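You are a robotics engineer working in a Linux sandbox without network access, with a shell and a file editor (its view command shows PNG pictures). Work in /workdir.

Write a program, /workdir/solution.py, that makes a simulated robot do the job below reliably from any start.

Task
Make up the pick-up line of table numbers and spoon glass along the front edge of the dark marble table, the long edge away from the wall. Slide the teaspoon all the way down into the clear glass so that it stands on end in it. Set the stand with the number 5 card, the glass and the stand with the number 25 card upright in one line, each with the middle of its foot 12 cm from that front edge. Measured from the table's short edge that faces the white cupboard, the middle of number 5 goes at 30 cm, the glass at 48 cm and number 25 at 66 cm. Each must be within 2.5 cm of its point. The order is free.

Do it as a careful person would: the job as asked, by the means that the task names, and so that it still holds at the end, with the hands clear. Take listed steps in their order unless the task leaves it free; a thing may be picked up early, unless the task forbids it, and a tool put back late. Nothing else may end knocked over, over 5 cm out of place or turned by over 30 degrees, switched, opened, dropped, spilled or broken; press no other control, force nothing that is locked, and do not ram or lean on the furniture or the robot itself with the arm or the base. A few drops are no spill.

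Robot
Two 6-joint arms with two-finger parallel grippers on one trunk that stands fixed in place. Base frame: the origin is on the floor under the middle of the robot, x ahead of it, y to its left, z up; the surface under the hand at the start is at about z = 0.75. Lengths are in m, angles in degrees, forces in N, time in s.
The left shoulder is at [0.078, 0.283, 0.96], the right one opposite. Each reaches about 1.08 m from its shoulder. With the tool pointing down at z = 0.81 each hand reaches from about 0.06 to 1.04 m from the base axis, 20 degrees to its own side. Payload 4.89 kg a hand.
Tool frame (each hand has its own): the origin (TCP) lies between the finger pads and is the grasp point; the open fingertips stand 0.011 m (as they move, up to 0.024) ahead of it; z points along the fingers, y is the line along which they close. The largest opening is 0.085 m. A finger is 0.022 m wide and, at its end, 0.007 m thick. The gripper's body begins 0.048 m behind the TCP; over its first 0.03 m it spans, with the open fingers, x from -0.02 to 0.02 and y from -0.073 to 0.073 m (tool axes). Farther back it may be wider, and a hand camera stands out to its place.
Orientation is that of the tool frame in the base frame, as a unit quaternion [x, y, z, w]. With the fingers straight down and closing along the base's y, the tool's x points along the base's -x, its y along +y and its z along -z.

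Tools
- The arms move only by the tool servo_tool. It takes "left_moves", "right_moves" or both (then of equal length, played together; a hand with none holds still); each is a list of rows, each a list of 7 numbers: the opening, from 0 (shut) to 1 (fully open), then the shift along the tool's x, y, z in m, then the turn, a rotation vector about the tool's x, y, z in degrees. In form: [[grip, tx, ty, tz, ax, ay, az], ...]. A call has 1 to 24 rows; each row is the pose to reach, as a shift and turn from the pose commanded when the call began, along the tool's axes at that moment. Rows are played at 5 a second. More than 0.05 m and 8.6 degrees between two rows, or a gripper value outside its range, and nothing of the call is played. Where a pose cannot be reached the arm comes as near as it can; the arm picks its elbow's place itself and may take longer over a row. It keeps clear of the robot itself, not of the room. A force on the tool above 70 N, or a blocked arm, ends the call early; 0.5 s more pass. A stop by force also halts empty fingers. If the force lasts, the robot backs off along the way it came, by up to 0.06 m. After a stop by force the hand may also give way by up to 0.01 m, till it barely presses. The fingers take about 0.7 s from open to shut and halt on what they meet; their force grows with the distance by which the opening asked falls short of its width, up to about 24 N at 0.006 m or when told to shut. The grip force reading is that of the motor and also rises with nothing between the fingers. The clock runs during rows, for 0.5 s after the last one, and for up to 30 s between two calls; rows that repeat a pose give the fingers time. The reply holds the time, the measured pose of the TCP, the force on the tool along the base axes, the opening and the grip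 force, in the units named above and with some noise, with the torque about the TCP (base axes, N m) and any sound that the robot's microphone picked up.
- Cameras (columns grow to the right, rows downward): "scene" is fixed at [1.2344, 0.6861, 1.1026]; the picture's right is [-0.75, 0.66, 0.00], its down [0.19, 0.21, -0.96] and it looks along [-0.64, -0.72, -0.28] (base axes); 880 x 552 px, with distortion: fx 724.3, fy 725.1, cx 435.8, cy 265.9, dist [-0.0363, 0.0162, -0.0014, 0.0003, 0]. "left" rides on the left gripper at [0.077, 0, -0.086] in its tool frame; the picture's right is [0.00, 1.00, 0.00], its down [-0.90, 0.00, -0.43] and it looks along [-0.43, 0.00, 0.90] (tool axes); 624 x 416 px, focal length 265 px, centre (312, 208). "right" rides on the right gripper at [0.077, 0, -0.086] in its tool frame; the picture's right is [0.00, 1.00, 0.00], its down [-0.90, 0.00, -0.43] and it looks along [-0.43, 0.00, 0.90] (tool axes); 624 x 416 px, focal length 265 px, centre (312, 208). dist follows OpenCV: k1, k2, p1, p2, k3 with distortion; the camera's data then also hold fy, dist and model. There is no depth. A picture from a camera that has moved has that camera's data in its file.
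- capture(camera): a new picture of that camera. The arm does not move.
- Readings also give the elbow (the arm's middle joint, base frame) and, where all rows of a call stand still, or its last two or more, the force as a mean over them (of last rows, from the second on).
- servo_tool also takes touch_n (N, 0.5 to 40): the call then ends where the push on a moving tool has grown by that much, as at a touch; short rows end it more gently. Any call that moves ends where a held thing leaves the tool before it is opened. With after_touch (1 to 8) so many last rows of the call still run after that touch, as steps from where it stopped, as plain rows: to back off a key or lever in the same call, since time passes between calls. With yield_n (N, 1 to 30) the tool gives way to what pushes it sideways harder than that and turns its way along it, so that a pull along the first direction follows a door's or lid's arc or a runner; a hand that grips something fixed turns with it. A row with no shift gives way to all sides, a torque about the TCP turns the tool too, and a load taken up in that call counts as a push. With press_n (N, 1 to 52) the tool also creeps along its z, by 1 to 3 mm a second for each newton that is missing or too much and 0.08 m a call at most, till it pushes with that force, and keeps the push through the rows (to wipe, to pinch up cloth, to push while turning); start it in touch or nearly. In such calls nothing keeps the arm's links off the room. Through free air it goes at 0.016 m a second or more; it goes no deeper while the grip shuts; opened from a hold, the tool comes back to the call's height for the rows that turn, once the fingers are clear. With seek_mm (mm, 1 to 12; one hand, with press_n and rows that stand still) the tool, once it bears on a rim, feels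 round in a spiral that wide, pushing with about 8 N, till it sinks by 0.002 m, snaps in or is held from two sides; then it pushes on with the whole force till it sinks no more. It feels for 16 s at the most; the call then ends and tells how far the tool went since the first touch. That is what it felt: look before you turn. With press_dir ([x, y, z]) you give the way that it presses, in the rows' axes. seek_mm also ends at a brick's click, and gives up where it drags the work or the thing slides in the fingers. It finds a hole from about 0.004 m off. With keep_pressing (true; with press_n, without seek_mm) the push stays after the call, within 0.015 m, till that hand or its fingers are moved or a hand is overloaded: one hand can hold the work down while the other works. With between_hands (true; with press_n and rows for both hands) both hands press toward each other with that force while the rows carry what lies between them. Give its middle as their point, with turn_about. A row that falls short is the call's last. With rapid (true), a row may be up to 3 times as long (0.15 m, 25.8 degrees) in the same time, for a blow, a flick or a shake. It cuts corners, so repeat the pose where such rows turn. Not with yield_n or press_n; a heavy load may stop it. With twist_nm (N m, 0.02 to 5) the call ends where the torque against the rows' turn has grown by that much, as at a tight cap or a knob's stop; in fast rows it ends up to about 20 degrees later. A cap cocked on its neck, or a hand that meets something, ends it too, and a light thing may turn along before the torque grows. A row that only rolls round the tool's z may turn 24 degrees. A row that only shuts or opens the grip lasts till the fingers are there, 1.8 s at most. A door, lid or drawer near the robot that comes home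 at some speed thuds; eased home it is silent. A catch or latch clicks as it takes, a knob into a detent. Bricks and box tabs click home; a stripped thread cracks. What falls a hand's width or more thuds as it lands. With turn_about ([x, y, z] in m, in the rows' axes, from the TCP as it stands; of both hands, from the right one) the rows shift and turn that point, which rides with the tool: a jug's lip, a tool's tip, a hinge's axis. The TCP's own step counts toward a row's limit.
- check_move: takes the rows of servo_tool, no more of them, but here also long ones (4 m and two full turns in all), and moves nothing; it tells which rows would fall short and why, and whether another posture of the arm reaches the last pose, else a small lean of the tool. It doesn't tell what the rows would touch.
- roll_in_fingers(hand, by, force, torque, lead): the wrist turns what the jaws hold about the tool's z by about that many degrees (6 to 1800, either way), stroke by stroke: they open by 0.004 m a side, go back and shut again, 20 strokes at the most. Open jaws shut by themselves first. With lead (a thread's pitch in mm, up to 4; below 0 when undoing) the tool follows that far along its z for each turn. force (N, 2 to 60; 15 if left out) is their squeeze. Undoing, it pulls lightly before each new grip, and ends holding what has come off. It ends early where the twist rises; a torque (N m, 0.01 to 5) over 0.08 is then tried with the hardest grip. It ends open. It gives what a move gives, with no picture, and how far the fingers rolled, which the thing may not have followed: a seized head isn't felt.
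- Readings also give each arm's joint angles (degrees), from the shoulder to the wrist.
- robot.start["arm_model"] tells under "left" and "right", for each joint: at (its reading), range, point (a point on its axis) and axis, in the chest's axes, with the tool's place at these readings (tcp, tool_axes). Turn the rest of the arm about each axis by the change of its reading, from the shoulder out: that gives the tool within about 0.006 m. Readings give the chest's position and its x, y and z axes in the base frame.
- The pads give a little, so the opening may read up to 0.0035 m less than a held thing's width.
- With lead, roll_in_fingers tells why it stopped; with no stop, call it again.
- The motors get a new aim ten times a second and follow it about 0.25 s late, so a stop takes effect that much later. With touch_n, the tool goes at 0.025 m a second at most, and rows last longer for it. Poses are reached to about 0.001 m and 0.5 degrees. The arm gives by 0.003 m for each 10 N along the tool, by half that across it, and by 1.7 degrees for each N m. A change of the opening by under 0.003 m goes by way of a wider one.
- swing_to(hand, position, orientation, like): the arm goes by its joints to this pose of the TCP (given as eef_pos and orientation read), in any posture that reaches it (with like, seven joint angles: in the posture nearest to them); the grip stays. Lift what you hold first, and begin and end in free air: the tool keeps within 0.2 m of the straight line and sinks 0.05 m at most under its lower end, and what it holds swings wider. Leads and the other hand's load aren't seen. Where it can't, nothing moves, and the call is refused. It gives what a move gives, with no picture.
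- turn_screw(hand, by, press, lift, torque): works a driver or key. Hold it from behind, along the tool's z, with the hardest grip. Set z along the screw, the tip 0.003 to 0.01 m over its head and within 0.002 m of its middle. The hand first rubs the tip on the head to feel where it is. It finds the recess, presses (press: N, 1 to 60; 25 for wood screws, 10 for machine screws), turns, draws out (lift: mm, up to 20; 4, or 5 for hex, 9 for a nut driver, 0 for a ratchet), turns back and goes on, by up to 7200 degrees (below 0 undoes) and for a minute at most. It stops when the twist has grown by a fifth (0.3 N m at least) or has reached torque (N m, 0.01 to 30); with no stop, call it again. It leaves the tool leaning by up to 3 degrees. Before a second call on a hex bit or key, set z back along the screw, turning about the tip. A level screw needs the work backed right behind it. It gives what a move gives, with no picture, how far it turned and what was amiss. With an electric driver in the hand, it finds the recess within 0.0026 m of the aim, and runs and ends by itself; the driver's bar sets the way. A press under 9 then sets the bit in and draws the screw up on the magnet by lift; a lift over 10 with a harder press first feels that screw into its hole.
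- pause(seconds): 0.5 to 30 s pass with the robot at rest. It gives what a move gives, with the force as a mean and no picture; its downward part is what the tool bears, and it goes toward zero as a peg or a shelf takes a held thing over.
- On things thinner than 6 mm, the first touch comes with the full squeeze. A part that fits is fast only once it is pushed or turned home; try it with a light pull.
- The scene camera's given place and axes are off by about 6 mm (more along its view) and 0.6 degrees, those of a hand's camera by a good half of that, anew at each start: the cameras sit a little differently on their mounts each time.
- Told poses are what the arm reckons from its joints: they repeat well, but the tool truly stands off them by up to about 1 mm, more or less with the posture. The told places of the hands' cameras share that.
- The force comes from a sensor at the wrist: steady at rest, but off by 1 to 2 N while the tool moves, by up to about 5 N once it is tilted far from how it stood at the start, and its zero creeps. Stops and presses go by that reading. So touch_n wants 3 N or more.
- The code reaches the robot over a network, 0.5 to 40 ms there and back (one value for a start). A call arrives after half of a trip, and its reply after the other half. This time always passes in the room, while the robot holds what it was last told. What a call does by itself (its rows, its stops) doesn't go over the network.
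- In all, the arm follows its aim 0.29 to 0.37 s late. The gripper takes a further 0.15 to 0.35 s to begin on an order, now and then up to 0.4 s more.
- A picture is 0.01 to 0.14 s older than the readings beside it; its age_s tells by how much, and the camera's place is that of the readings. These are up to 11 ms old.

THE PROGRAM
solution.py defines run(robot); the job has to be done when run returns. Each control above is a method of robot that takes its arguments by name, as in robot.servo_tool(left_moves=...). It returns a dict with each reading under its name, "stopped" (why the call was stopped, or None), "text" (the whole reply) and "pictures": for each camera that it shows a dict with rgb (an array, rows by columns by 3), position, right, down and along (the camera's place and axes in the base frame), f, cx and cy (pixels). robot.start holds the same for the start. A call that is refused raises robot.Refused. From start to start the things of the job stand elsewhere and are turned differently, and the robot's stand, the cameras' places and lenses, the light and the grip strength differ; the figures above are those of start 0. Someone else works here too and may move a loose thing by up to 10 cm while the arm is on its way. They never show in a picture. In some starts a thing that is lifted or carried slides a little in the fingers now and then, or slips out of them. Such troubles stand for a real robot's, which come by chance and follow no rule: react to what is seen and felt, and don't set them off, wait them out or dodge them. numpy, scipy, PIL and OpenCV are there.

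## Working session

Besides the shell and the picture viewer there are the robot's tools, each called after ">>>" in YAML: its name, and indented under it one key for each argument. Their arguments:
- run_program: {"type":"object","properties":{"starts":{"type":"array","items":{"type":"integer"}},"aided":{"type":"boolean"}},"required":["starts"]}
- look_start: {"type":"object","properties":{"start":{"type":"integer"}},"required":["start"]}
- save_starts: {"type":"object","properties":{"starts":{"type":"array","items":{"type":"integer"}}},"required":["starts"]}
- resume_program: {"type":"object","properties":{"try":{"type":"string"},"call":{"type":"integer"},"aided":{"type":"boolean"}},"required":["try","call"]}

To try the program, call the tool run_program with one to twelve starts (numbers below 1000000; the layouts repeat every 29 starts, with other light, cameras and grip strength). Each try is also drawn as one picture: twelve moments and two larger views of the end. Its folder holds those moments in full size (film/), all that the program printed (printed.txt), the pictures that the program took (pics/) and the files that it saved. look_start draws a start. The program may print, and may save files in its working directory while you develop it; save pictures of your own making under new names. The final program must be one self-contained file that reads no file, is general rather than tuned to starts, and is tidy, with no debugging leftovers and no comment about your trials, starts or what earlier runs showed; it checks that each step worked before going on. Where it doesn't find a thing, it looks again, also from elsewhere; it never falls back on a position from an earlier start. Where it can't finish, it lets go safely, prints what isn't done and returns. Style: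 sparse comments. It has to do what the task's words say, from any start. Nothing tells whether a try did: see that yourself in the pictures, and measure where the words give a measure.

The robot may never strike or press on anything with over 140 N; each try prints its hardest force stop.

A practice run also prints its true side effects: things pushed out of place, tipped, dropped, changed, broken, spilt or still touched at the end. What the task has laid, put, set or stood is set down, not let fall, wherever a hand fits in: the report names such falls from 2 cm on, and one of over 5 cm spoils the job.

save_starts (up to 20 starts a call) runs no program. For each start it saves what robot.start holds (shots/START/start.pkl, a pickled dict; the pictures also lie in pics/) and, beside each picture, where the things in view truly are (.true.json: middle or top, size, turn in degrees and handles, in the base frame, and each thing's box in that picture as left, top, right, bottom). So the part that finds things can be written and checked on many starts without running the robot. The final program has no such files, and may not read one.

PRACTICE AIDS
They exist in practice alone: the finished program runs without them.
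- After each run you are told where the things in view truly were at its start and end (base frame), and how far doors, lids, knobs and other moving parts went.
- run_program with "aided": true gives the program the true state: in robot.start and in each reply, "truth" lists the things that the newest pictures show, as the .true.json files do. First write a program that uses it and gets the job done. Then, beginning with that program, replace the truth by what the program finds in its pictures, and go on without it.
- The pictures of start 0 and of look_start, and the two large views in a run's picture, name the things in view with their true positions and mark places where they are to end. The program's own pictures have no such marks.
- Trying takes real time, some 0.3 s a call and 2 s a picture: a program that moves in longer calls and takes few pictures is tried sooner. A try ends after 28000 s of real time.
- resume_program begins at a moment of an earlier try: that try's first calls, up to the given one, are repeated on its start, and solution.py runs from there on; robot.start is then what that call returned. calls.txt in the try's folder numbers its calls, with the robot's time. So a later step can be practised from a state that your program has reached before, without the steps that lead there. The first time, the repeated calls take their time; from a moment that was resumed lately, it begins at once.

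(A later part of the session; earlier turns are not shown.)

View /workdir/runs/025_start83/film.png

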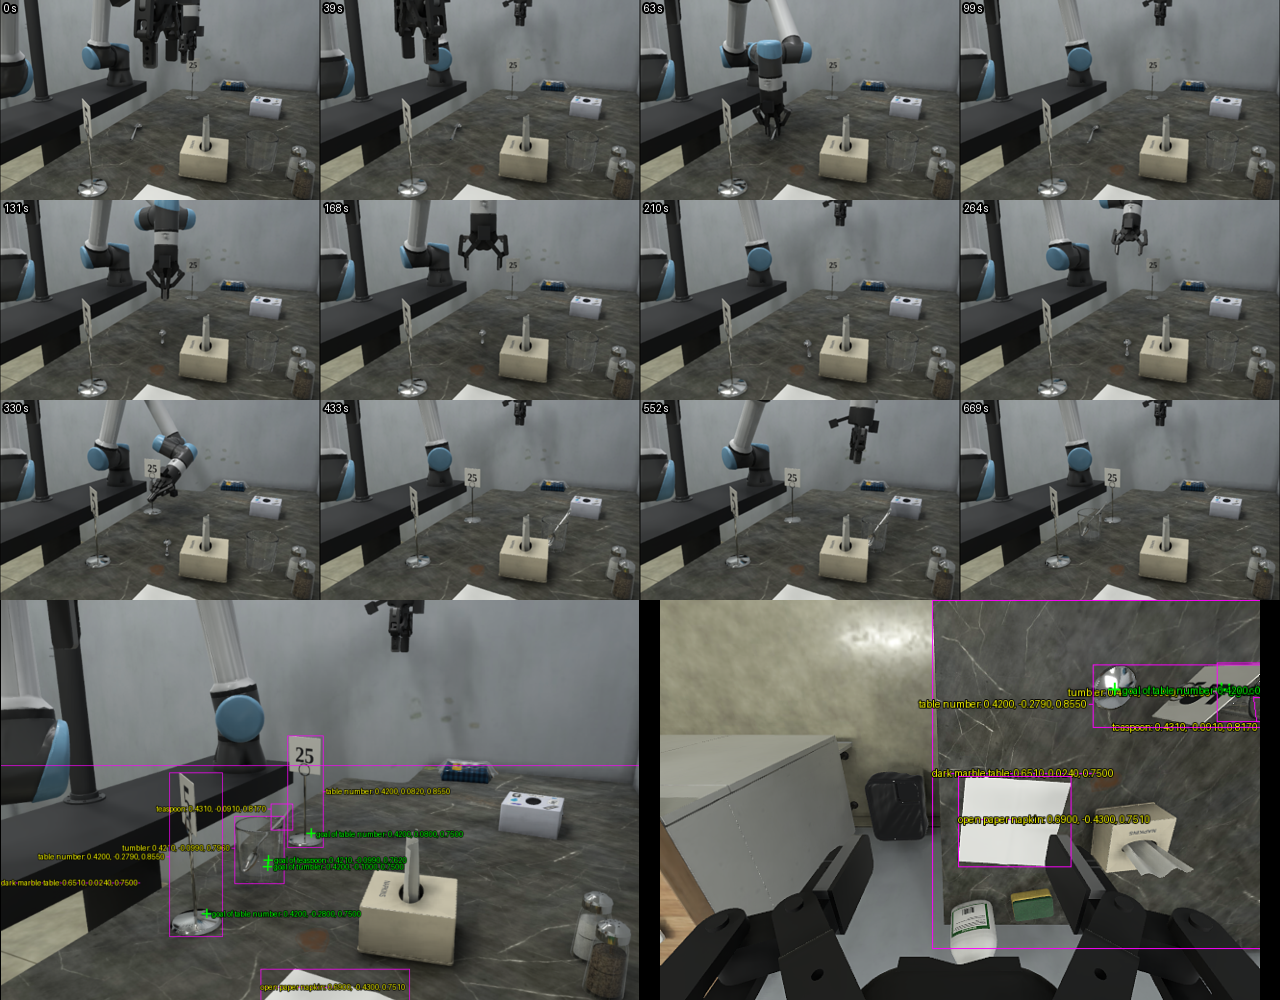

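```bash
cd /workdir; ls; wc -l parts/*; sed -n 270,345p runs/025_start83/log.txt | cut -c1-260
```

```text
build.py
cache
collect1.py
collect2.py
dev.py
devlog.py
exp1.py
exp2.py
exp3.py
exp_common.py
force1.py
lay.py
m1.png
m2.png
mont.py
mont2.py
o1.txt
o2.txt
parts
parts_v1
parts_v2
pics
pl.sh
rep.py
runs
shots
show.py
solution.py
start0
summ.py
t1.py
t10.py
t11.py
t12.py
t13.py
t14.py
t15.py
t16.py
t17.py
t18.py
t19.py
t2.py
t20.py
t21.py
t22.py
t23.py
t24.py
t25.py
t26.py
t27.py
t28.py
t29.py
t3.py
t30.py
t31.py
t32.py
t33.py
t34.py
t4.py
t5.py
t6.py
t7.py
t8.py
t9.py
tr.py
z.png
zoom.py
   37 parts/a_head.py
  268 parts/b_view.py
  300 parts/c_find.py
  207 parts/d_plan.py
   83 parts/e_arms.py
  135 parts/f_things.py
  176 parts/g_scene.py
  415 parts/h_job.py
 1621 total
  t373.9 l 0.6393 0.0406 0.8097 y-10.0 t3.8 w0.0065 g42.3 F[0.0, -0.3, 0.4] M[0.02, 0.02, 0.0]   
  t375.8 l 0.6396 0.0399 0.7875 y-10.0 t3.8 w0.0065 g41.9 F[0.2, 0.2, 0.4] M[-0.06, 0.04, -0.02] {'touch_n': 6.0}  
  t378.8 l 0.6393 0.0408 0.7750 y-10.0 t3.8 w0.0065 g42.6 F[0.3, -0.2, 1.7] M[0.01, 0.06, -0.01] {'touch_n': 6.0} stopped in row 12 (left hand): the force on the tool changed by as much as was asked; the commanded pose now lies on the row's line, as far along 
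  t380.5 l 0.6393 0.0408 0.7750 y-10.0 t3.8 w0.0240 g0.2 F[0.9, -0.3, 0.8] M[0.0, 0.14, -0.01]   
  t382.6 l 0.6392 0.0404 0.8202 y-10.0 t3.8 w0.0240 g0.0 F[0.7, 0.2, 0.5] M[-0.03, 0.14, -0.03]   
  t384.4 l 0.6345 0.0414 0.8899 y-10.1 t3.9 w0.0853 g0.0 F[0.0, 0.2, 0.3] M[-0.02, 0.02, -0.02]   
  t386.3 l 0.6247 0.0444 1.0000 y-10.0 t4.3 w0.0853 g0.0 F[0.7, 0.3, -0.1] M[-0.04, 0.11, -0.02]   
  t388.1 l 0.6407 0.0414 1.0201 y-10.0 t-5.1 w0.0853 g0.0 F[0.1, 0.1, 0.5] M[-0.04, 0.03, 0.0]   
 view 57 left
 found spoon shows  [0.45 off 1.9]
PLAN glass [ 0.832 -0.13 ] -> [ 0.42 -0.1 ] None real 503
PLAN spoon [0.639 0.04 ] -> None cost 1.45 left tilt -4 yaw -10 -> [-80.  62.] real 503
  t390.3 l 0.6670 0.0348 0.9993 y-10.0 t-4.0 w0.0853 g0.0 F[-0.1, -0.2, 0.1] M[0.02, 0.01, 0.0]   
 view 58 left
 found spoon shows  [0.52 off 0.6]
  t392.5 l 0.6674 0.0355 0.8904 y-10.0 t-4.0 w0.0853 g0.0 F[0.1, 0.3, 0.5] M[-0.06, 0.03, -0.02]   
 view 59 left
 found spoon shows  [0.58 off 0.5]
  t394.6 l 0.6679 0.0355 0.8196 y-10.0 t-4.0 w0.0853 g0.0 F[0.1, 0.0, 0.7] M[0.0, 0.03, 0.0]   
 view 60 left
 found spoon shows  [0.52 off 0.7]
  t396.9 l 0.6680 0.0352 0.8210 y-10.6 t-4.3 w0.0240 g0.0 F[-0.1, 0.1, 0.4] M[-0.04, 0.02, -0.03]   
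  t399.9 l 0.6675 0.0349 0.7806 y-10.2 t-3.8 w0.0240 g0.2 F[0.1, 0.3, 0.5] M[-0.05, 0.03, 0.0] {'touch_n': 3.0}  
  t402.0 l 0.6672 0.0357 0.7749 y-10.2 t-3.8 w0.0240 g0.0 F[0.1, -0.3, 0.6] M[0.01, 0.03, 0.0] {'touch_n': 3.0} stopped in row 8 (left hand): the force on the tool changed by as much as was asked; the commanded pose now lies on the row's line, as far along as 
  t403.8 l 0.6672 0.0356 0.7752 y-10.2 t-3.8 w0.0080 g43.6 F[0.1, -0.6, 1.2] M[-0.04, 0.05, -0.01]   
  t405.7 l 0.6673 0.0356 0.8098 y-10.2 t-3.8 w0.0080 g44.0 F[0.0, -0.3, -0.5] M[0.01, -0.01, -0.02]   
 view 61 left
held 0.47 [0.097  0.0003 0.0386] swing 8.6
  t411.8 l 0.7473 -0.0326 0.8981 y-45.0 t32.2 w0.0085 g43.8 F[0.5, -0.5, 0.3] M[0.02, 0.05, -0.01]   
  t416.5 l 0.8334 -0.1343 0.9773 y-80.2 t62.2 w0.0088 g43.6 F[0.1, -3.2, -0.7] M[0.07, -0.13, 0.1]   
 view 62 left
held 0.29 [ 0.0866 -0.0027  0.0869] swing 35.0
  t421.8 l 0.7499 -0.0492 0.9269 y-45.3 t29.1 w0.0092 g44.0 F[1.4, -2.0, 1.0] M[0.12, 0.05, 0.03]   
  t425.1 l 0.6946 0.0077 0.8921 y-21.7 t7.0 w0.0000 g35.1 F[0.4, 0.1, 1.6] M[-0.04, 0.08, -0.02]  stopped in row 14 (left hand): the held thing left the tool; the commanded pose is now the measured one |, [0.0, 1.0, 0.0001], [-0.0001, -0.0001, 1.0]]
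stopped in row 14 (left hand): the held thing left the tool; the commanded pose is now the measured one
  t427.0 l 0.6946 0.0075 0.9371 y-21.8 t7.0 w0.0000 g35.4 F[0.5, 0.0, 0.2] M[-0.01, 0.1, -0.03]   
  t428.9 l 0.6944 0.0072 0.9996 y-21.9 t-3.7 w0.0848 g0.1 F[-0.3, 0.6, 0.2] M[-0.1, -0.03, -0.02]   
HITCH stopped in row 14 (left hand): the held thing left the tool; the commanded pose is now the measured one
  t433.4 l 0.4783 0.5387 1.1326 y0.2 t-0.1 w0.0848 g0.0 F[0.0, -0.2, -0.2] M[0.03, 0.02, -0.01]   
  t438.2 r 0.8313 -0.1293 1.0196 y-69.9 t-5.0 w0.0853 g0.0 F[-0.4, 0.4, 0.0] M[-0.04, -0.09, 0.0]   
 view 63 right
 found glass shows  [0.12 off 10.8]
 found glass spot  [0.44 off 124.0] [0.27 off 203.5]
  t442.3 r 0.7526 -0.0353 1.0207 y19.8 t-4.9 w0.0853 g0.0 F[-0.4, -0.3, 0.3] M[0.08, -0.08, 0.01]   
 view 64 right
 found glass shows  [0.48 off 2.8]
  t444.3 r 0.6685 0.0171 1.0201 y20.2 t-4.9 w0.0853 g0.0 F[0.2, -0.5, 0.9] M[0.1, -0.01, 0.0]   
 view 65 right
 found spoon shows  [0.08 off 6.5]
 found spoon spot  [0.30 off 142.0] [0.20 off 149.1]
  t449.7 r 0.8039 -0.0283 1.0192 y-90.0 t-4.9 w0.0853 g0.1 F[-0.8, 0.1, -0.3] M[-0.01, -0.13, 0.0]   
 view 66 right
 found spoon shows  [0.09 off 6.0]
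 found spoon spot  [0.27 off 138.1] [0.20 off 76.3]
  t456.2 r 0.4786 -0.5389 1.1314 y0.0 t-0.3 w0.0853 g0.1 F[-0.3, 0.5, 0.2] M[-0.05, -0.05, 0.0]   
  t461.8 l 0.6689 0.0180 1.0184 y109.9 t-4.9 w0.0848 g0.1 F[-0.2, 0.0, 0.1] M[-0.02, -0.01, -0.02]   
 view 67 left
 found spoon shows  [0.00 off 4.5]
  t467.4 l 0.4788 0.5394 1.1309 y0.0 t0.0 w0.0848 g0.1 F[0.8, -0.8, 0.0] M[0.09, 0.12, -0.02]   
  t471.0 r 0.4110 -0.4502 1.0699 y-0.1 t-7.5 w0.0853 g0.1 F[-0.3, -0.2, 0.5] M[0.06, -0.09, 0.01]   
  t471.0 l 0.4107 0.1200 1.0688 y0.1 t-7.9 w0.0848 g0.1 F[-0.4, -0.6, 0.2] M[0.07, -0.05, -0.01]   
 view 68 right
 view 69 left
  t474.0 r 0.4099 -0.1594 1.0702 y-0.1 t-8.1 w0.0853 g0.0 F[0.1, -0.5, 0.1] M[0.08, -0.03, 0.0]   
  t474.0 l 0.4102 0.4204 1.0705 y0.1 t-8.0 w0.0848 g0.0 F[0.2, -0.4, 0.4] M[0.05, 0.03, -0.01]   
 view 70 right
 view 71 left
  t477.2 r 0.5698 -0.1203 1.0694 y-49.9 t-0.3 w0.0853 g0.1 F[0.2, 0.2, 0.3] M[-0.01, 0.0, 0.01]   
  t477.2 l 0.5699 0.4198 1.0708 y-60.0 t0.2 w0.0848 g0.0 F[0.1, 0.2, 0.5] M[-0.06, 0.03, -0.01]   
 view 72 right
 view 73 left
  t480.4 r 0.6102 -0.2206 1.0707 y10.1 t9.9 w0.0853 g0.1 F[0.2, 0.7, -0.1] M[-0.09, 0.04, -0.01]   
  t480.4 l 0.6094 0.2599 1.0691 y-10.1 t9.8 w0.0848 g0.1 F[0.7, -0.1, 0.8] M[0.0, 0.12, -0.02]   
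 view 74 right
 view 75 left
  t483.8 r 0.5689 -0.4493 1.0704 y59.7 t0.1 w0.0853 g0.1 F[0.3, 0.4, -0.1] M[-0.04, 0.06, 0.01]   
```

```bash
cd /workdir; cat parts/a_head.py parts/e_arms.py parts/f_things.py parts/g_scene.py
```

```text
"""Line up table number 5, the spoon glass and table number 25 along the table's front edge."""
import collections
import copy
import itertools

import cv2
import numpy as np
from scipy import ndimage
from scipy.optimize import least_squares
from scipy.spatial.transform import Rotation

HANDS = ("right", "left")
SIDE = {"right": -1.0, "left": 1.0}
MAX_OPENING = 0.085
CAMERA_AT = np.array([0.077, 0.0, -0.086])
TABLE_Z = 0.75
TABLE_DEPTH, TABLE_LENGTH = 0.70, 1.20
LINE_DEPTH = 0.12
LINE_PLACES = {"5": 0.30, "glass": 0.48, "25": 0.66}

FOOT_R, FOOT_Z = 0.0352, TABLE_Z + 0.003
CARD_HALF, CARD_LOW, CARD_TOP = 0.035, TABLE_Z + 0.138, TABLE_Z + 0.21
RIM_R, RIM_Z, GLASS_FLOOR = 0.038, TABLE_Z + 0.091, TABLE_Z + 0.012
SPOON_HALF, SPOON_Z = 0.07, TABLE_Z + 0.008


def unit(angle):
    return np.array([np.cos(angle), np.sin(angle)])


def wrap(angle):
    return (angle + np.pi) % (2 * np.pi) - np.pi


def at_height(xy, z):
    xy = np.asarray(xy, float)
    return np.concatenate([xy[..., :2], np.broadcast_to(z, xy.shape[:-1])[..., None]], -1)


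# ---------------------------------------------------------------- the arms

class Hitch(Exception):
    """A step did not go as planned."""


class Arm:
    def __init__(self, robot, hand):
        self.robot, self.hand = robot, hand
        self.linkage, self.mount = Linkage(robot.start, hand), np.zeros(6)
        self.opening, self.pose = MAX_OPENING, np.zeros(5)
        self.read(robot.start)

    def read(self, reply):
        self.axes = Rotation.from_quat(reply[self.hand + "_orientation"]).as_matrix()
        yaw = self.pose[3] + wrap(np.arctan2(-self.axes[0, 1], self.axes[1, 1]) - self.pose[3])
        tilt = np.arctan2(self.axes[:2, 2] @ unit(yaw), -self.axes[2, 2])
        self.pose = np.r_[reply[self.hand + "_eef_pos"], yaw, tilt]
        self.width = reply[self.hand + "_opening"]
        self.force = np.array(reply[self.hand + "_ft_force"])  # DEV
        self.moment = np.array(reply[self.hand + "_moment"])  # DEV
        self.squeeze = reply[self.hand + "_grasp_force"]  # DEV

    def rows(self, poses):
        shifts = (poses[:, :3] - self.pose[:3]) @ self.axes
        turns = Rotation.from_matrix(self.axes.T @ tool_axes(poses)).as_rotvec(degrees=True)
        return np.c_[np.full(len(poses), self.opening / MAX_OPENING), shifts, turns].tolist()

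    def grip(self, opening):
        self.opening = opening
        play({self: [[opening / MAX_OPENING] + [0.0] * 6] * 3})

    def holds(self, thing):
        return self.opening == thing.shut and thing.widths[0] < self.width < thing.widths[1]

    def feel(self, pose, step, touch=3.0):
        """Go straight to a pose in steps of a given length; tells whether the way was cut short."""
        way = np.array([self.pose, pose])
        poses = along_path(way, int(np.ceil(path_length(way) / step)) + 1)[1:]
        return any(play({self: self.rows(part)}, touch_n=touch) for part in np.array_split(poses, len(poses) // 24 + 1))

    def look(self):
        picture = self.robot.capture(camera=self.hand)["pictures"][self.hand]
        LOG.view(self, picture)  # DEV
        return View(self.hand, picture, self.mount, self.pose[:3], self.axes, self.opening)

    def shapes(self, pose):
        points, radii, _ = self.linkage.spheres(pose[None], self.opening)
        hand = from_tool(pose, np.array([[0.0, 0.0, -0.025], [0.025, 0.0, -0.095]]))
        spheres = [(point, r) for point, r in zip(points[0], radii) if r > 0.043] + [(point, 0.075) for point in hand]
        return [prism(point, point[2] - r, point[2] + r, r) for point, r in spheres]


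def play(rows, **options):
    """Play each arm's rows in one call; gives the reason if it was stopped."""
    robot = next(iter(rows)).robot
    try:
        reply = robot.servo_tool(**{arm.hand + "_moves": rows[arm] for arm in rows}, **options)
    except robot.Refused as refusal:
        raise Hitch(f"a move was refused: {refusal}") from refusal
    for arm in rows:
        arm.read(reply)
        LOG.call(arm, reply, options)  # DEV
    return reply["stopped"]


def drive(ways, step=0.04):
    """Move arms through their corner poses together, starting and ending gently."""
    ways = {arm: np.vstack([arm.pose, way]) for arm, way in ways.items()}
    steps = max(path_length(way) for way in ways.values()) / step
    calls = int(steps // 21) + 1
    count = int(np.ceil(steps / calls)) + 2
    pace = np.minimum(np.minimum(np.arange(count) + 1, count - np.arange(count)), 3)
    shares = np.r_[np.cumsum(pace) / pace.sum(), 1.0]
    for call in range(calls):
        poses = {arm: along_path(way, (call + shares) / calls) for arm, way in ways.items()}
        stopped = play({arm: arm.rows(poses[arm]) for arm in ways})
        if stopped:
            raise Hitch(str(stopped))
        if any(path_length(np.array([arm.pose, poses[arm][-1]])) > 0.015 for arm in ways):
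            raise Hitch("the arm fell short of its aim")


# ---------------------------------------------------------------- the things
# A grasp style lists the stations of the hand's approach, each as (distance short of the thing, height, tilt).
# The hand looks at the thing from each station and shuts at the last.

YAWS = np.radians(np.arange(-190.0, 191.0, 10.0))


class Thing:
    opening, shut, touch = MAX_OPENING, 0.0, 3.0
    sights = ((0.0, 0.27, -5), (0.07, 0.27, 8), (0.15, 0.27, 20))

    def __init__(self, xy, turn=0.0):
        self.xy, self.turn = np.array(xy), turn
        self.misses = []

    def yaws(self):
        return YAWS

    def grip_point(self, style):
        return self.xy

    def opening_at(self, yaw):
        return self.opening

    def square_to(self, grasp):
        pass

    def awkwardness(self, style, yaws):
        return 0.0

    def mistrust(self, yaws):
        """A cost for approaches that have failed with the thing standing where it does."""
        return sum(np.exp(-(yaws - yaw) ** 2 / 0.3) for xy, yaw in self.misses if np.linalg.norm(xy - self.xy) < 0.008)

    def stations(self, style, yaws):
        """The tool poses of an approach, for one yaw or for each of several."""
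        back, z, tilt = np.array(style).T
        yaws, (x, y) = np.asarray(yaws)[..., None], self.grip_point(style)
        return np.stack(np.broadcast_arrays(x - back * np.cos(yaws), y - back * np.sin(yaws), TABLE_Z + z, yaws, np.radians(tilt)), -1)

    def follow(self, grasp, pose):
        """Go with the hand from the pose of the grasp to another."""
        self.xy, self.turn = pose[:2] + turned(self.xy - grasp[:2], pose[3] - grasp[3]), self.turn + pose[3] - grasp[3]

    def load(self, grasp):
        spheres = self.spheres()
        return np.c_[to_tool(grasp, spheres[:, :3]), spheres[:, 3]]

    def shapes(self):
        return self.gripped_shapes() + self.loose_shapes()

    def loose_shapes(self):
        return []


class Stand(Thing):
    kind, radius, widths, least_score = "stand", FOOT_R, (0.0005, 0.009), 0.33
    styles = [((0.14, 0.25, 10), (0.13, 0.15, 5 + tilt / 2), (0.08, z + 0.03, tilt), (0.004, z, tilt))
              for tilt, z in ((45, 0.055), (55, 0.064), (65, 0.077))]
    sights = ((0.16, 0.25, 32), (0.22, 0.26, 40), (0.29, 0.27, 43))

    def gripped_shapes(self):
        return [prism(self.xy, TABLE_Z, TABLE_Z + 0.012, FOOT_R), prism(self.xy, TABLE_Z, CARD_LOW, 0.003)]

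    def loose_shapes(self):
        return [prism(self.xy, CARD_LOW - 0.004, CARD_TOP, 0.002, (CARD_HALF, 0.0), self.turn)]

    def spheres(self):
        return np.array([[*self.xy, TABLE_Z + z, r] for z, r in ((0.005, 0.037), (0.06, 0.01), (0.09, 0.01), (0.12, 0.015), (0.175, 0.046))])


class Glass(Thing):
    """A spoon that stands in it leans toward `turn`."""
    kind, radius, widths, least_score = "glass", 0.04, (0.07, 0.083), 0.3
    shut, has_spoon = 0.066, False
    styles = [((tilt / 500, 0.25, tilt), (0.0, 0.15, tilt), (0.0, 0.118, tilt), (0.0, 0.073, tilt)) for tilt in (0, 12, 24, 35)]
    styles += [((0.14, 0.25, 40), (0.1, 0.19, tilt), (0.065, 0.125, tilt), (0.003, 0.076, tilt)) for tilt in (45, 55)]

    def awkwardness(self, style, yaws):
        return style[-1][2] / 100 + self.has_spoon * 2 * np.abs(np.sin(yaws - self.turn))

    def gripped_shapes(self):
        return [prism(self.xy, TABLE_Z, RIM_Z, self.radius)]

    def handle(self):
        rise = np.array([0.012, 0.026, 0.04] if self.has_spoon else [])
        return at_height(self.xy + np.outer(RIM_R + 0.65 * rise, unit(self.turn)), RIM_Z + rise)

    def loose_shapes(self):
        return [prism(point, point[2] - 0.008, point[2] + 0.006, 0.008) for point in self.handle()]

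    def spheres(self):
        return np.array([[*self.xy, TABLE_Z + z, 0.045] for z in (0.02, 0.072)] + [[*point, 0.012] for point in self.handle()])


def spoon_styles(tilts):
    return [tuple((max(z - 0.058, 0.012) * max(tilt, 0) / 50, z, tilt) for z in heights)
            for tilt in tilts for heights in ((0.25, 0.14, 0.07, 0.025), (0.13, 0.07, 0.025))]


class Spoon(Thing):
    """Its bowl lies toward `turn`. It is moved about by the neck, and put into the glass by the handle."""
    kind, radius, widths, least_score = "spoon", SPOON_HALF, (0.001, 0.015), 0.3
    opening, touch = 0.024, 6.0
    styles, dip_styles = spoon_styles((4, 12, 20, 30, 40)), spoon_styles((-4, -12))

    def yaws(self):
        yaws = wrap(self.turn) + np.add.outer(np.pi * np.arange(-2, 3), np.radians([-50, -38, -24, -8, 0, 8, 24, 38, 50])).ravel()
        return yaws[np.abs(yaws) < YAWS[-1] + 0.5]

    def grip_point(self, style):
        return self.xy - 0.028 * (style in self.dip_styles) * unit(self.turn)

    def opening_at(self, yaw):
        return self.opening + 0.016 * abs(np.tan(yaw - self.turn))

    def square_to(self, grasp):
        """The closing fingers turn the spoon till it lies along them."""
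        swing = wrap(2 * (grasp[3] - self.turn)) / 2
        self.xy, self.turn = grasp[:2] + turned(self.xy - grasp[:2], swing), self.turn + swing

    def awkwardness(self, style, yaws):
        return (abs(style[-1][2]) - 4) / 16 + 4 * np.abs(np.sin(yaws - self.turn)) + 0.3 * (style[0][1] < 0.2)

    def tip(self, grasp):
        """The bowl's tip in tool axes, once the fingers have squared the spoon."""
        return to_tool(grasp, at_height(self.xy + SPOON_HALF * unit(self.turn), SPOON_Z)) * [1, 0, 1]

    def gripped_shapes(self):
        return [prism(self.xy, TABLE_Z, TABLE_Z + 0.014, 0.013, (SPOON_HALF - 0.012, 0.0), self.turn)]

    def spheres(self):
        return np.array([[*(self.xy + s * unit(self.turn)), SPOON_Z, r] for s, r in ((-0.06, 0.012), (0.0, 0.012), (0.03, 0.014), (0.055, 0.016))])


# ---------------------------------------------------------------- planning

LIFT = 0.035
SPOON_LEANS = np.radians([18.0, 24.0])


def rest_pose(arm):
    return np.array([0.48, 0.54 * SIDE[arm.hand], 1.13, 0.0, 0.0])


def dip_stations(tip, glass, yaws, tilt):
    """Poses with a spoon's tip high over the glass, by its rim, over its mouth and on its floor; then the hand's way out."""
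    places = (0.02, RIM_Z + 0.04), (0.035, RIM_Z + 0.015), (0.006, RIM_Z + 0.015), (0.006, GLASS_FLOOR), (0.006, GLASS_FLOOR)
    poses = Thing(glass.xy).stations([(back, z - TABLE_Z, np.degrees(tilt)) for back, z in places], yaws)
    axes = tool_axes(poses)
    poses[..., :3] -= axes @ tip
    poses[..., -1, :3] += 0.02 * UP[:3] - 0.07 * axes[..., -1, :, 2]
    return poses


class Scene:
    """Where everything stands, and the ways of moving it."""

    def __init__(self, arms, table, room, things):
        self.arms, self.table, self.room, self.things = arms, table, room, things

    def goal(self, name):
        return self.table.xy(LINE_DEPTH, LINE_PLACES[name])

    def other(self, arm):
        return self.arms[1 - self.arms.index(arm)]

    def space(self, arm, other_pose, skip=None, extra=(), opening=MAX_OPENING, load=None):
        shapes = [shape for thing in self.things.values() if thing is not skip for shape in thing.shapes()]
        return Space(arm.linkage, self.room, shapes + list(extra) + self.other(arm).shapes(other_pose), opening, load)

    def blockers(self, thing, xy):
        """The names of the things that leave no room for this one at a place."""
        column = at_height(np.tile(xy, (3, 1)), TABLE_Z + np.array([0.005, 0.1, 0.17]))
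        return [name for name, other in self.things.items() if other is not thing
                and min(prism_distance(column, shape).min() for shape in other.shapes()) < thing.radius + 0.022]

    def supposing(self, name, xy):
        """The scene as it would be with a thing at another place."""
        moved = copy.copy(self.things[name])
        moved.xy = xy
        return Scene(self.arms, self.table, self.room, {**self.things, name: moved})

    def grasps(self, arm, thing, styles, margin):
        """Cost, style and yaw of each usable approach."""
        rest = rest_pose(self.other(arm))
        wide, narrow = (self.space(arm, rest, thing, thing.loose_shapes(), opening) for opening in (MAX_OPENING, thing.opening))
        yaws = thing.yaws()
        for style in styles:
            poses = thing.stations(style, yaws)
            approach = np.concatenate([poses[:, :-1], (poses[:, :-2] + poses[:, 1:-1]) / 2], 1)
            last = poses[:, -1:] + np.linspace(0, 0.7, 3)[:, None] * (poses[:, -2:-1] - poses[:, -1:])
            cost, usable = wide.strain(approach, margin=margin)
            last_cost, last_usable = narrow.strain(last, margin=margin)
            cost = 0.3 * cost.sum(1) + last_cost.max(1) + thing.awkwardness(style, yaws) + thing.mistrust(yaws) + 0.03 * np.abs(yaws)
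            for index in np.flatnonzero(usable.all(1) & last_usable.all(1)):
                yield cost[index], style, yaws[index]

    def carry_route(self, arm, thing, grasp, start, end):
        space = self.space(arm, rest_pose(self.other(arm)), thing, opening=thing.widths[1], load=thing.load(grasp))
        return space.route(start, end, climb=3.0)

    def best_plan(self, thing, options):
        """Of (cost, arm, style, yaw, end of the carry) options, the cheapest one with its route counted."""
        plans, tried = [], []
        for cost, arm, style, yaw, end in sorted(options, key=lambda option: option[0]):
            if len(tried) >= 10 or (plans and (len(plans) >= 3 or cost + 0.7 > min(plan[0] for plan in plans))):
                break
            if any(arm is a and abs(yaw - y) < 0.3 and abs(end[3] - e) < 0.3 for a, y, e in tried):
                continue
            tried.append((arm, yaw, end[3]))
            grasp = thing.stations(style, yaw)[-1]
            route = self.carry_route(arm, thing, grasp, grasp + LIFT * UP, end)
            if route is not None:
                plans.append((cost + route[1], arm, style, yaw, end))
        return min(plans, key=lambda plan: plan[0]) if plans else None

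    def plan_move(self, thing, goal, margin):
        options = []
        for arm in self.arms:
            space = self.space(arm, rest_pose(self.other(arm)), thing)
            puts = {style: Thing(goal).stations(style, YAWS)[:, -2:] for style in thing.styles}
            strains = {style: space.strain(puts[style]) for style in puts}
            for cost, style, yaw in self.grasps(arm, thing, thing.styles, margin):
                put_cost, usable = strains[style]
                total = cost + put_cost.sum(1) + 0.12 * np.abs(YAWS - yaw)
                if thing.kind == "spoon":
                    total += 1 + np.cos(thing.turn + YAWS - yaw)
                index = np.where(usable.all(1), total, np.inf).argmin()
                if usable[index].all():
                    options.append((total[index], arm, style, yaw, puts[style][index, -1] + LIFT * UP))
        return self.best_plan(thing, options)

    def dips(self, arm, tip, tilt, yaws):
        """Costs (infinite where unusable) and stations for lowering a held spoon into the glass."""
        glass = self.things["glass"]
        poses = dip_stations(tip, glass, yaws, tilt)
        space = self.space(arm, rest_pose(self.other(arm)), self.things["spoon"], opening=Spoon.opening)
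        space.shapes = [shape for shape in space.shapes if shape not in glass.shapes()]
        cost, usable = space.strain(poses)
        return np.where(usable.all(1), 0.6 * cost.sum(1), np.inf), poses

    def dip_grasps(self, spoon, margin):
        """Grasps with the bowl on the camera's side, so that tilting the hand up turns the bowl down."""
        return [(cost, arm, style, yaw) for arm in self.arms for cost, style, yaw in self.grasps(arm, spoon, spoon.dip_styles, margin)
                if np.cos(yaw - spoon.turn) < -0.95]

    def lies_handy(self, spoon):
        return any(cost < 0.8 for cost, *_ in self.dip_grasps(spoon, 0.01))

    def plan_dip(self, spoon, margin):
        options = []
        for cost, arm, style, yaw in self.dip_grasps(spoon, margin):
            grasp = spoon.stations(style, yaw)[-1]
            for rank, lean in enumerate(SPOON_LEANS):
                total, poses = self.dips(arm, spoon.tip(grasp), grasp[4] + np.pi / 2 - lean, YAWS)
                total = total + cost + 0.12 * np.abs(YAWS - yaw) + 0.25 * rank
                if np.isfinite(total.min()):
                    options.append((total.min(), arm, style, yaw, poses[total.argmin(), 0]))
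        return self.best_plan(spoon, options)

    def plan(self, name, goal, margin, limit):
        """A plan for setting a thing down at a place or, with no place, for putting the spoon into the glass."""
        plan = self.plan_dip(self.things[name], margin) if goal is None else self.plan_move(self.things[name], goal, margin)
        return plan if plan is not None and plan[0] < limit else None

    def spare_places(self, thing):
        """Free places within easy reach where a thing can wait, the nearest first."""
        u, v = np.meshgrid(np.arange(0.1, 0.37, 0.04), np.arange(0.1, 1.05, 0.04))
        places = self.table.xy(u.ravel(), v.ravel())
        others = [self.goal(name) for name in (["glass"] if thing.kind == "spoon" else LINE_PLACES)]
        others += [other.xy for other in self.things.values() if other is not thing]
        room = np.minimum(np.linalg.norm(places[:, None] - others, axis=-1).min(1) - 0.04,
                          self.room.distance(at_height(places, TABLE_Z + 0.01))) - thing.radius
        above = np.c_[places + (0.05, 0.0), np.tile([TABLE_Z + 0.25, 0.0, 0.0], (len(places), 1))]
        ease = np.max([arm.linkage.solve(above)[1] for arm in self.arms], 0)
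        cost = np.linalg.norm(places - thing.xy, axis=1) + 6 * np.maximum(0.09 - room, 0) + 0.2 * np.maximum(1 - ease, 0)
        return places[np.argsort(cost)[[0, 3, 6, 20, 45]]]

    def viewpoints(self, arm, thing, dislike):
        """Usable poses that look at a thing, as (cost, pose); `dislike` prices the yaw."""
        xy, styles = thing.xy, thing.sights
        poses = Thing(xy).stations(styles, YAWS).reshape(-1, 5)
        space = self.space(arm, rest_pose(self.other(arm)))
        cost, usable = space.strain(poses, 0.07)
        eyes = from_tool(poses, CAMERA_AT[None])
        sight = eyes + np.linspace(0, 0.8, 17)[:, None] * (at_height(xy, TABLE_Z + 0.05) - eyes)
        hidden = np.min([prism_distance(sight, shape) for shape in space.shapes if np.hypot(*(shape[:2] - xy)) > 0.06]
                        + [self.room.distance(sight)], (0, 2))
        cost = cost + np.clip(1 - hidden / 0.04, 0, 1) + dislike(poses[:, 3]) + 0.3 * np.linalg.norm((poses - arm.pose) * POSE_SCALE, axis=1)
        cost += 0.15 * np.tile(np.arange(len(styles)), len(YAWS))
        return [(cost[index], poses[index]) for index in np.flatnonzero(usable)]


def take_stock(arms, table, views):
    """The scene as the views show it; the stands are called a and b till their cards are read."""
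    grid = table.grid(0.0015, 0.04)
    found = {kind: search(views, table, kind.kind, grid, 12) for kind in (Stand, Glass, Spoon)}
    LOG.say("stock", [[round(m[0], 2) for m in f[:3]] for f in found.values()])  # DEV
    things = {}
    for name, kind, rank in (("glass", Glass, 0), ("spoon", Spoon, 0), ("a", Stand, 0), ("b", Stand, 1)):
        if len(found[kind]) <= rank or found[kind][rank][0] < kind.least_score:
            raise Hitch(f"no {kind.kind} was found")
        _, xy, turn = found[kind][rank]
        things[name] = kind(xy, find_card(views, xy)[0] if kind is Stand else turn)
    grid = table.grid(0.005)
    heights = clutter_heights(views, table, grid, [(thing.xy, thing.radius + 0.02) for thing in things.values()])
    LOG.extra["heights"] = heights  # DEV
    return Scene(arms, table, Room(table, grid, heights, [arm.linkage.base for arm in arms]), things)
```

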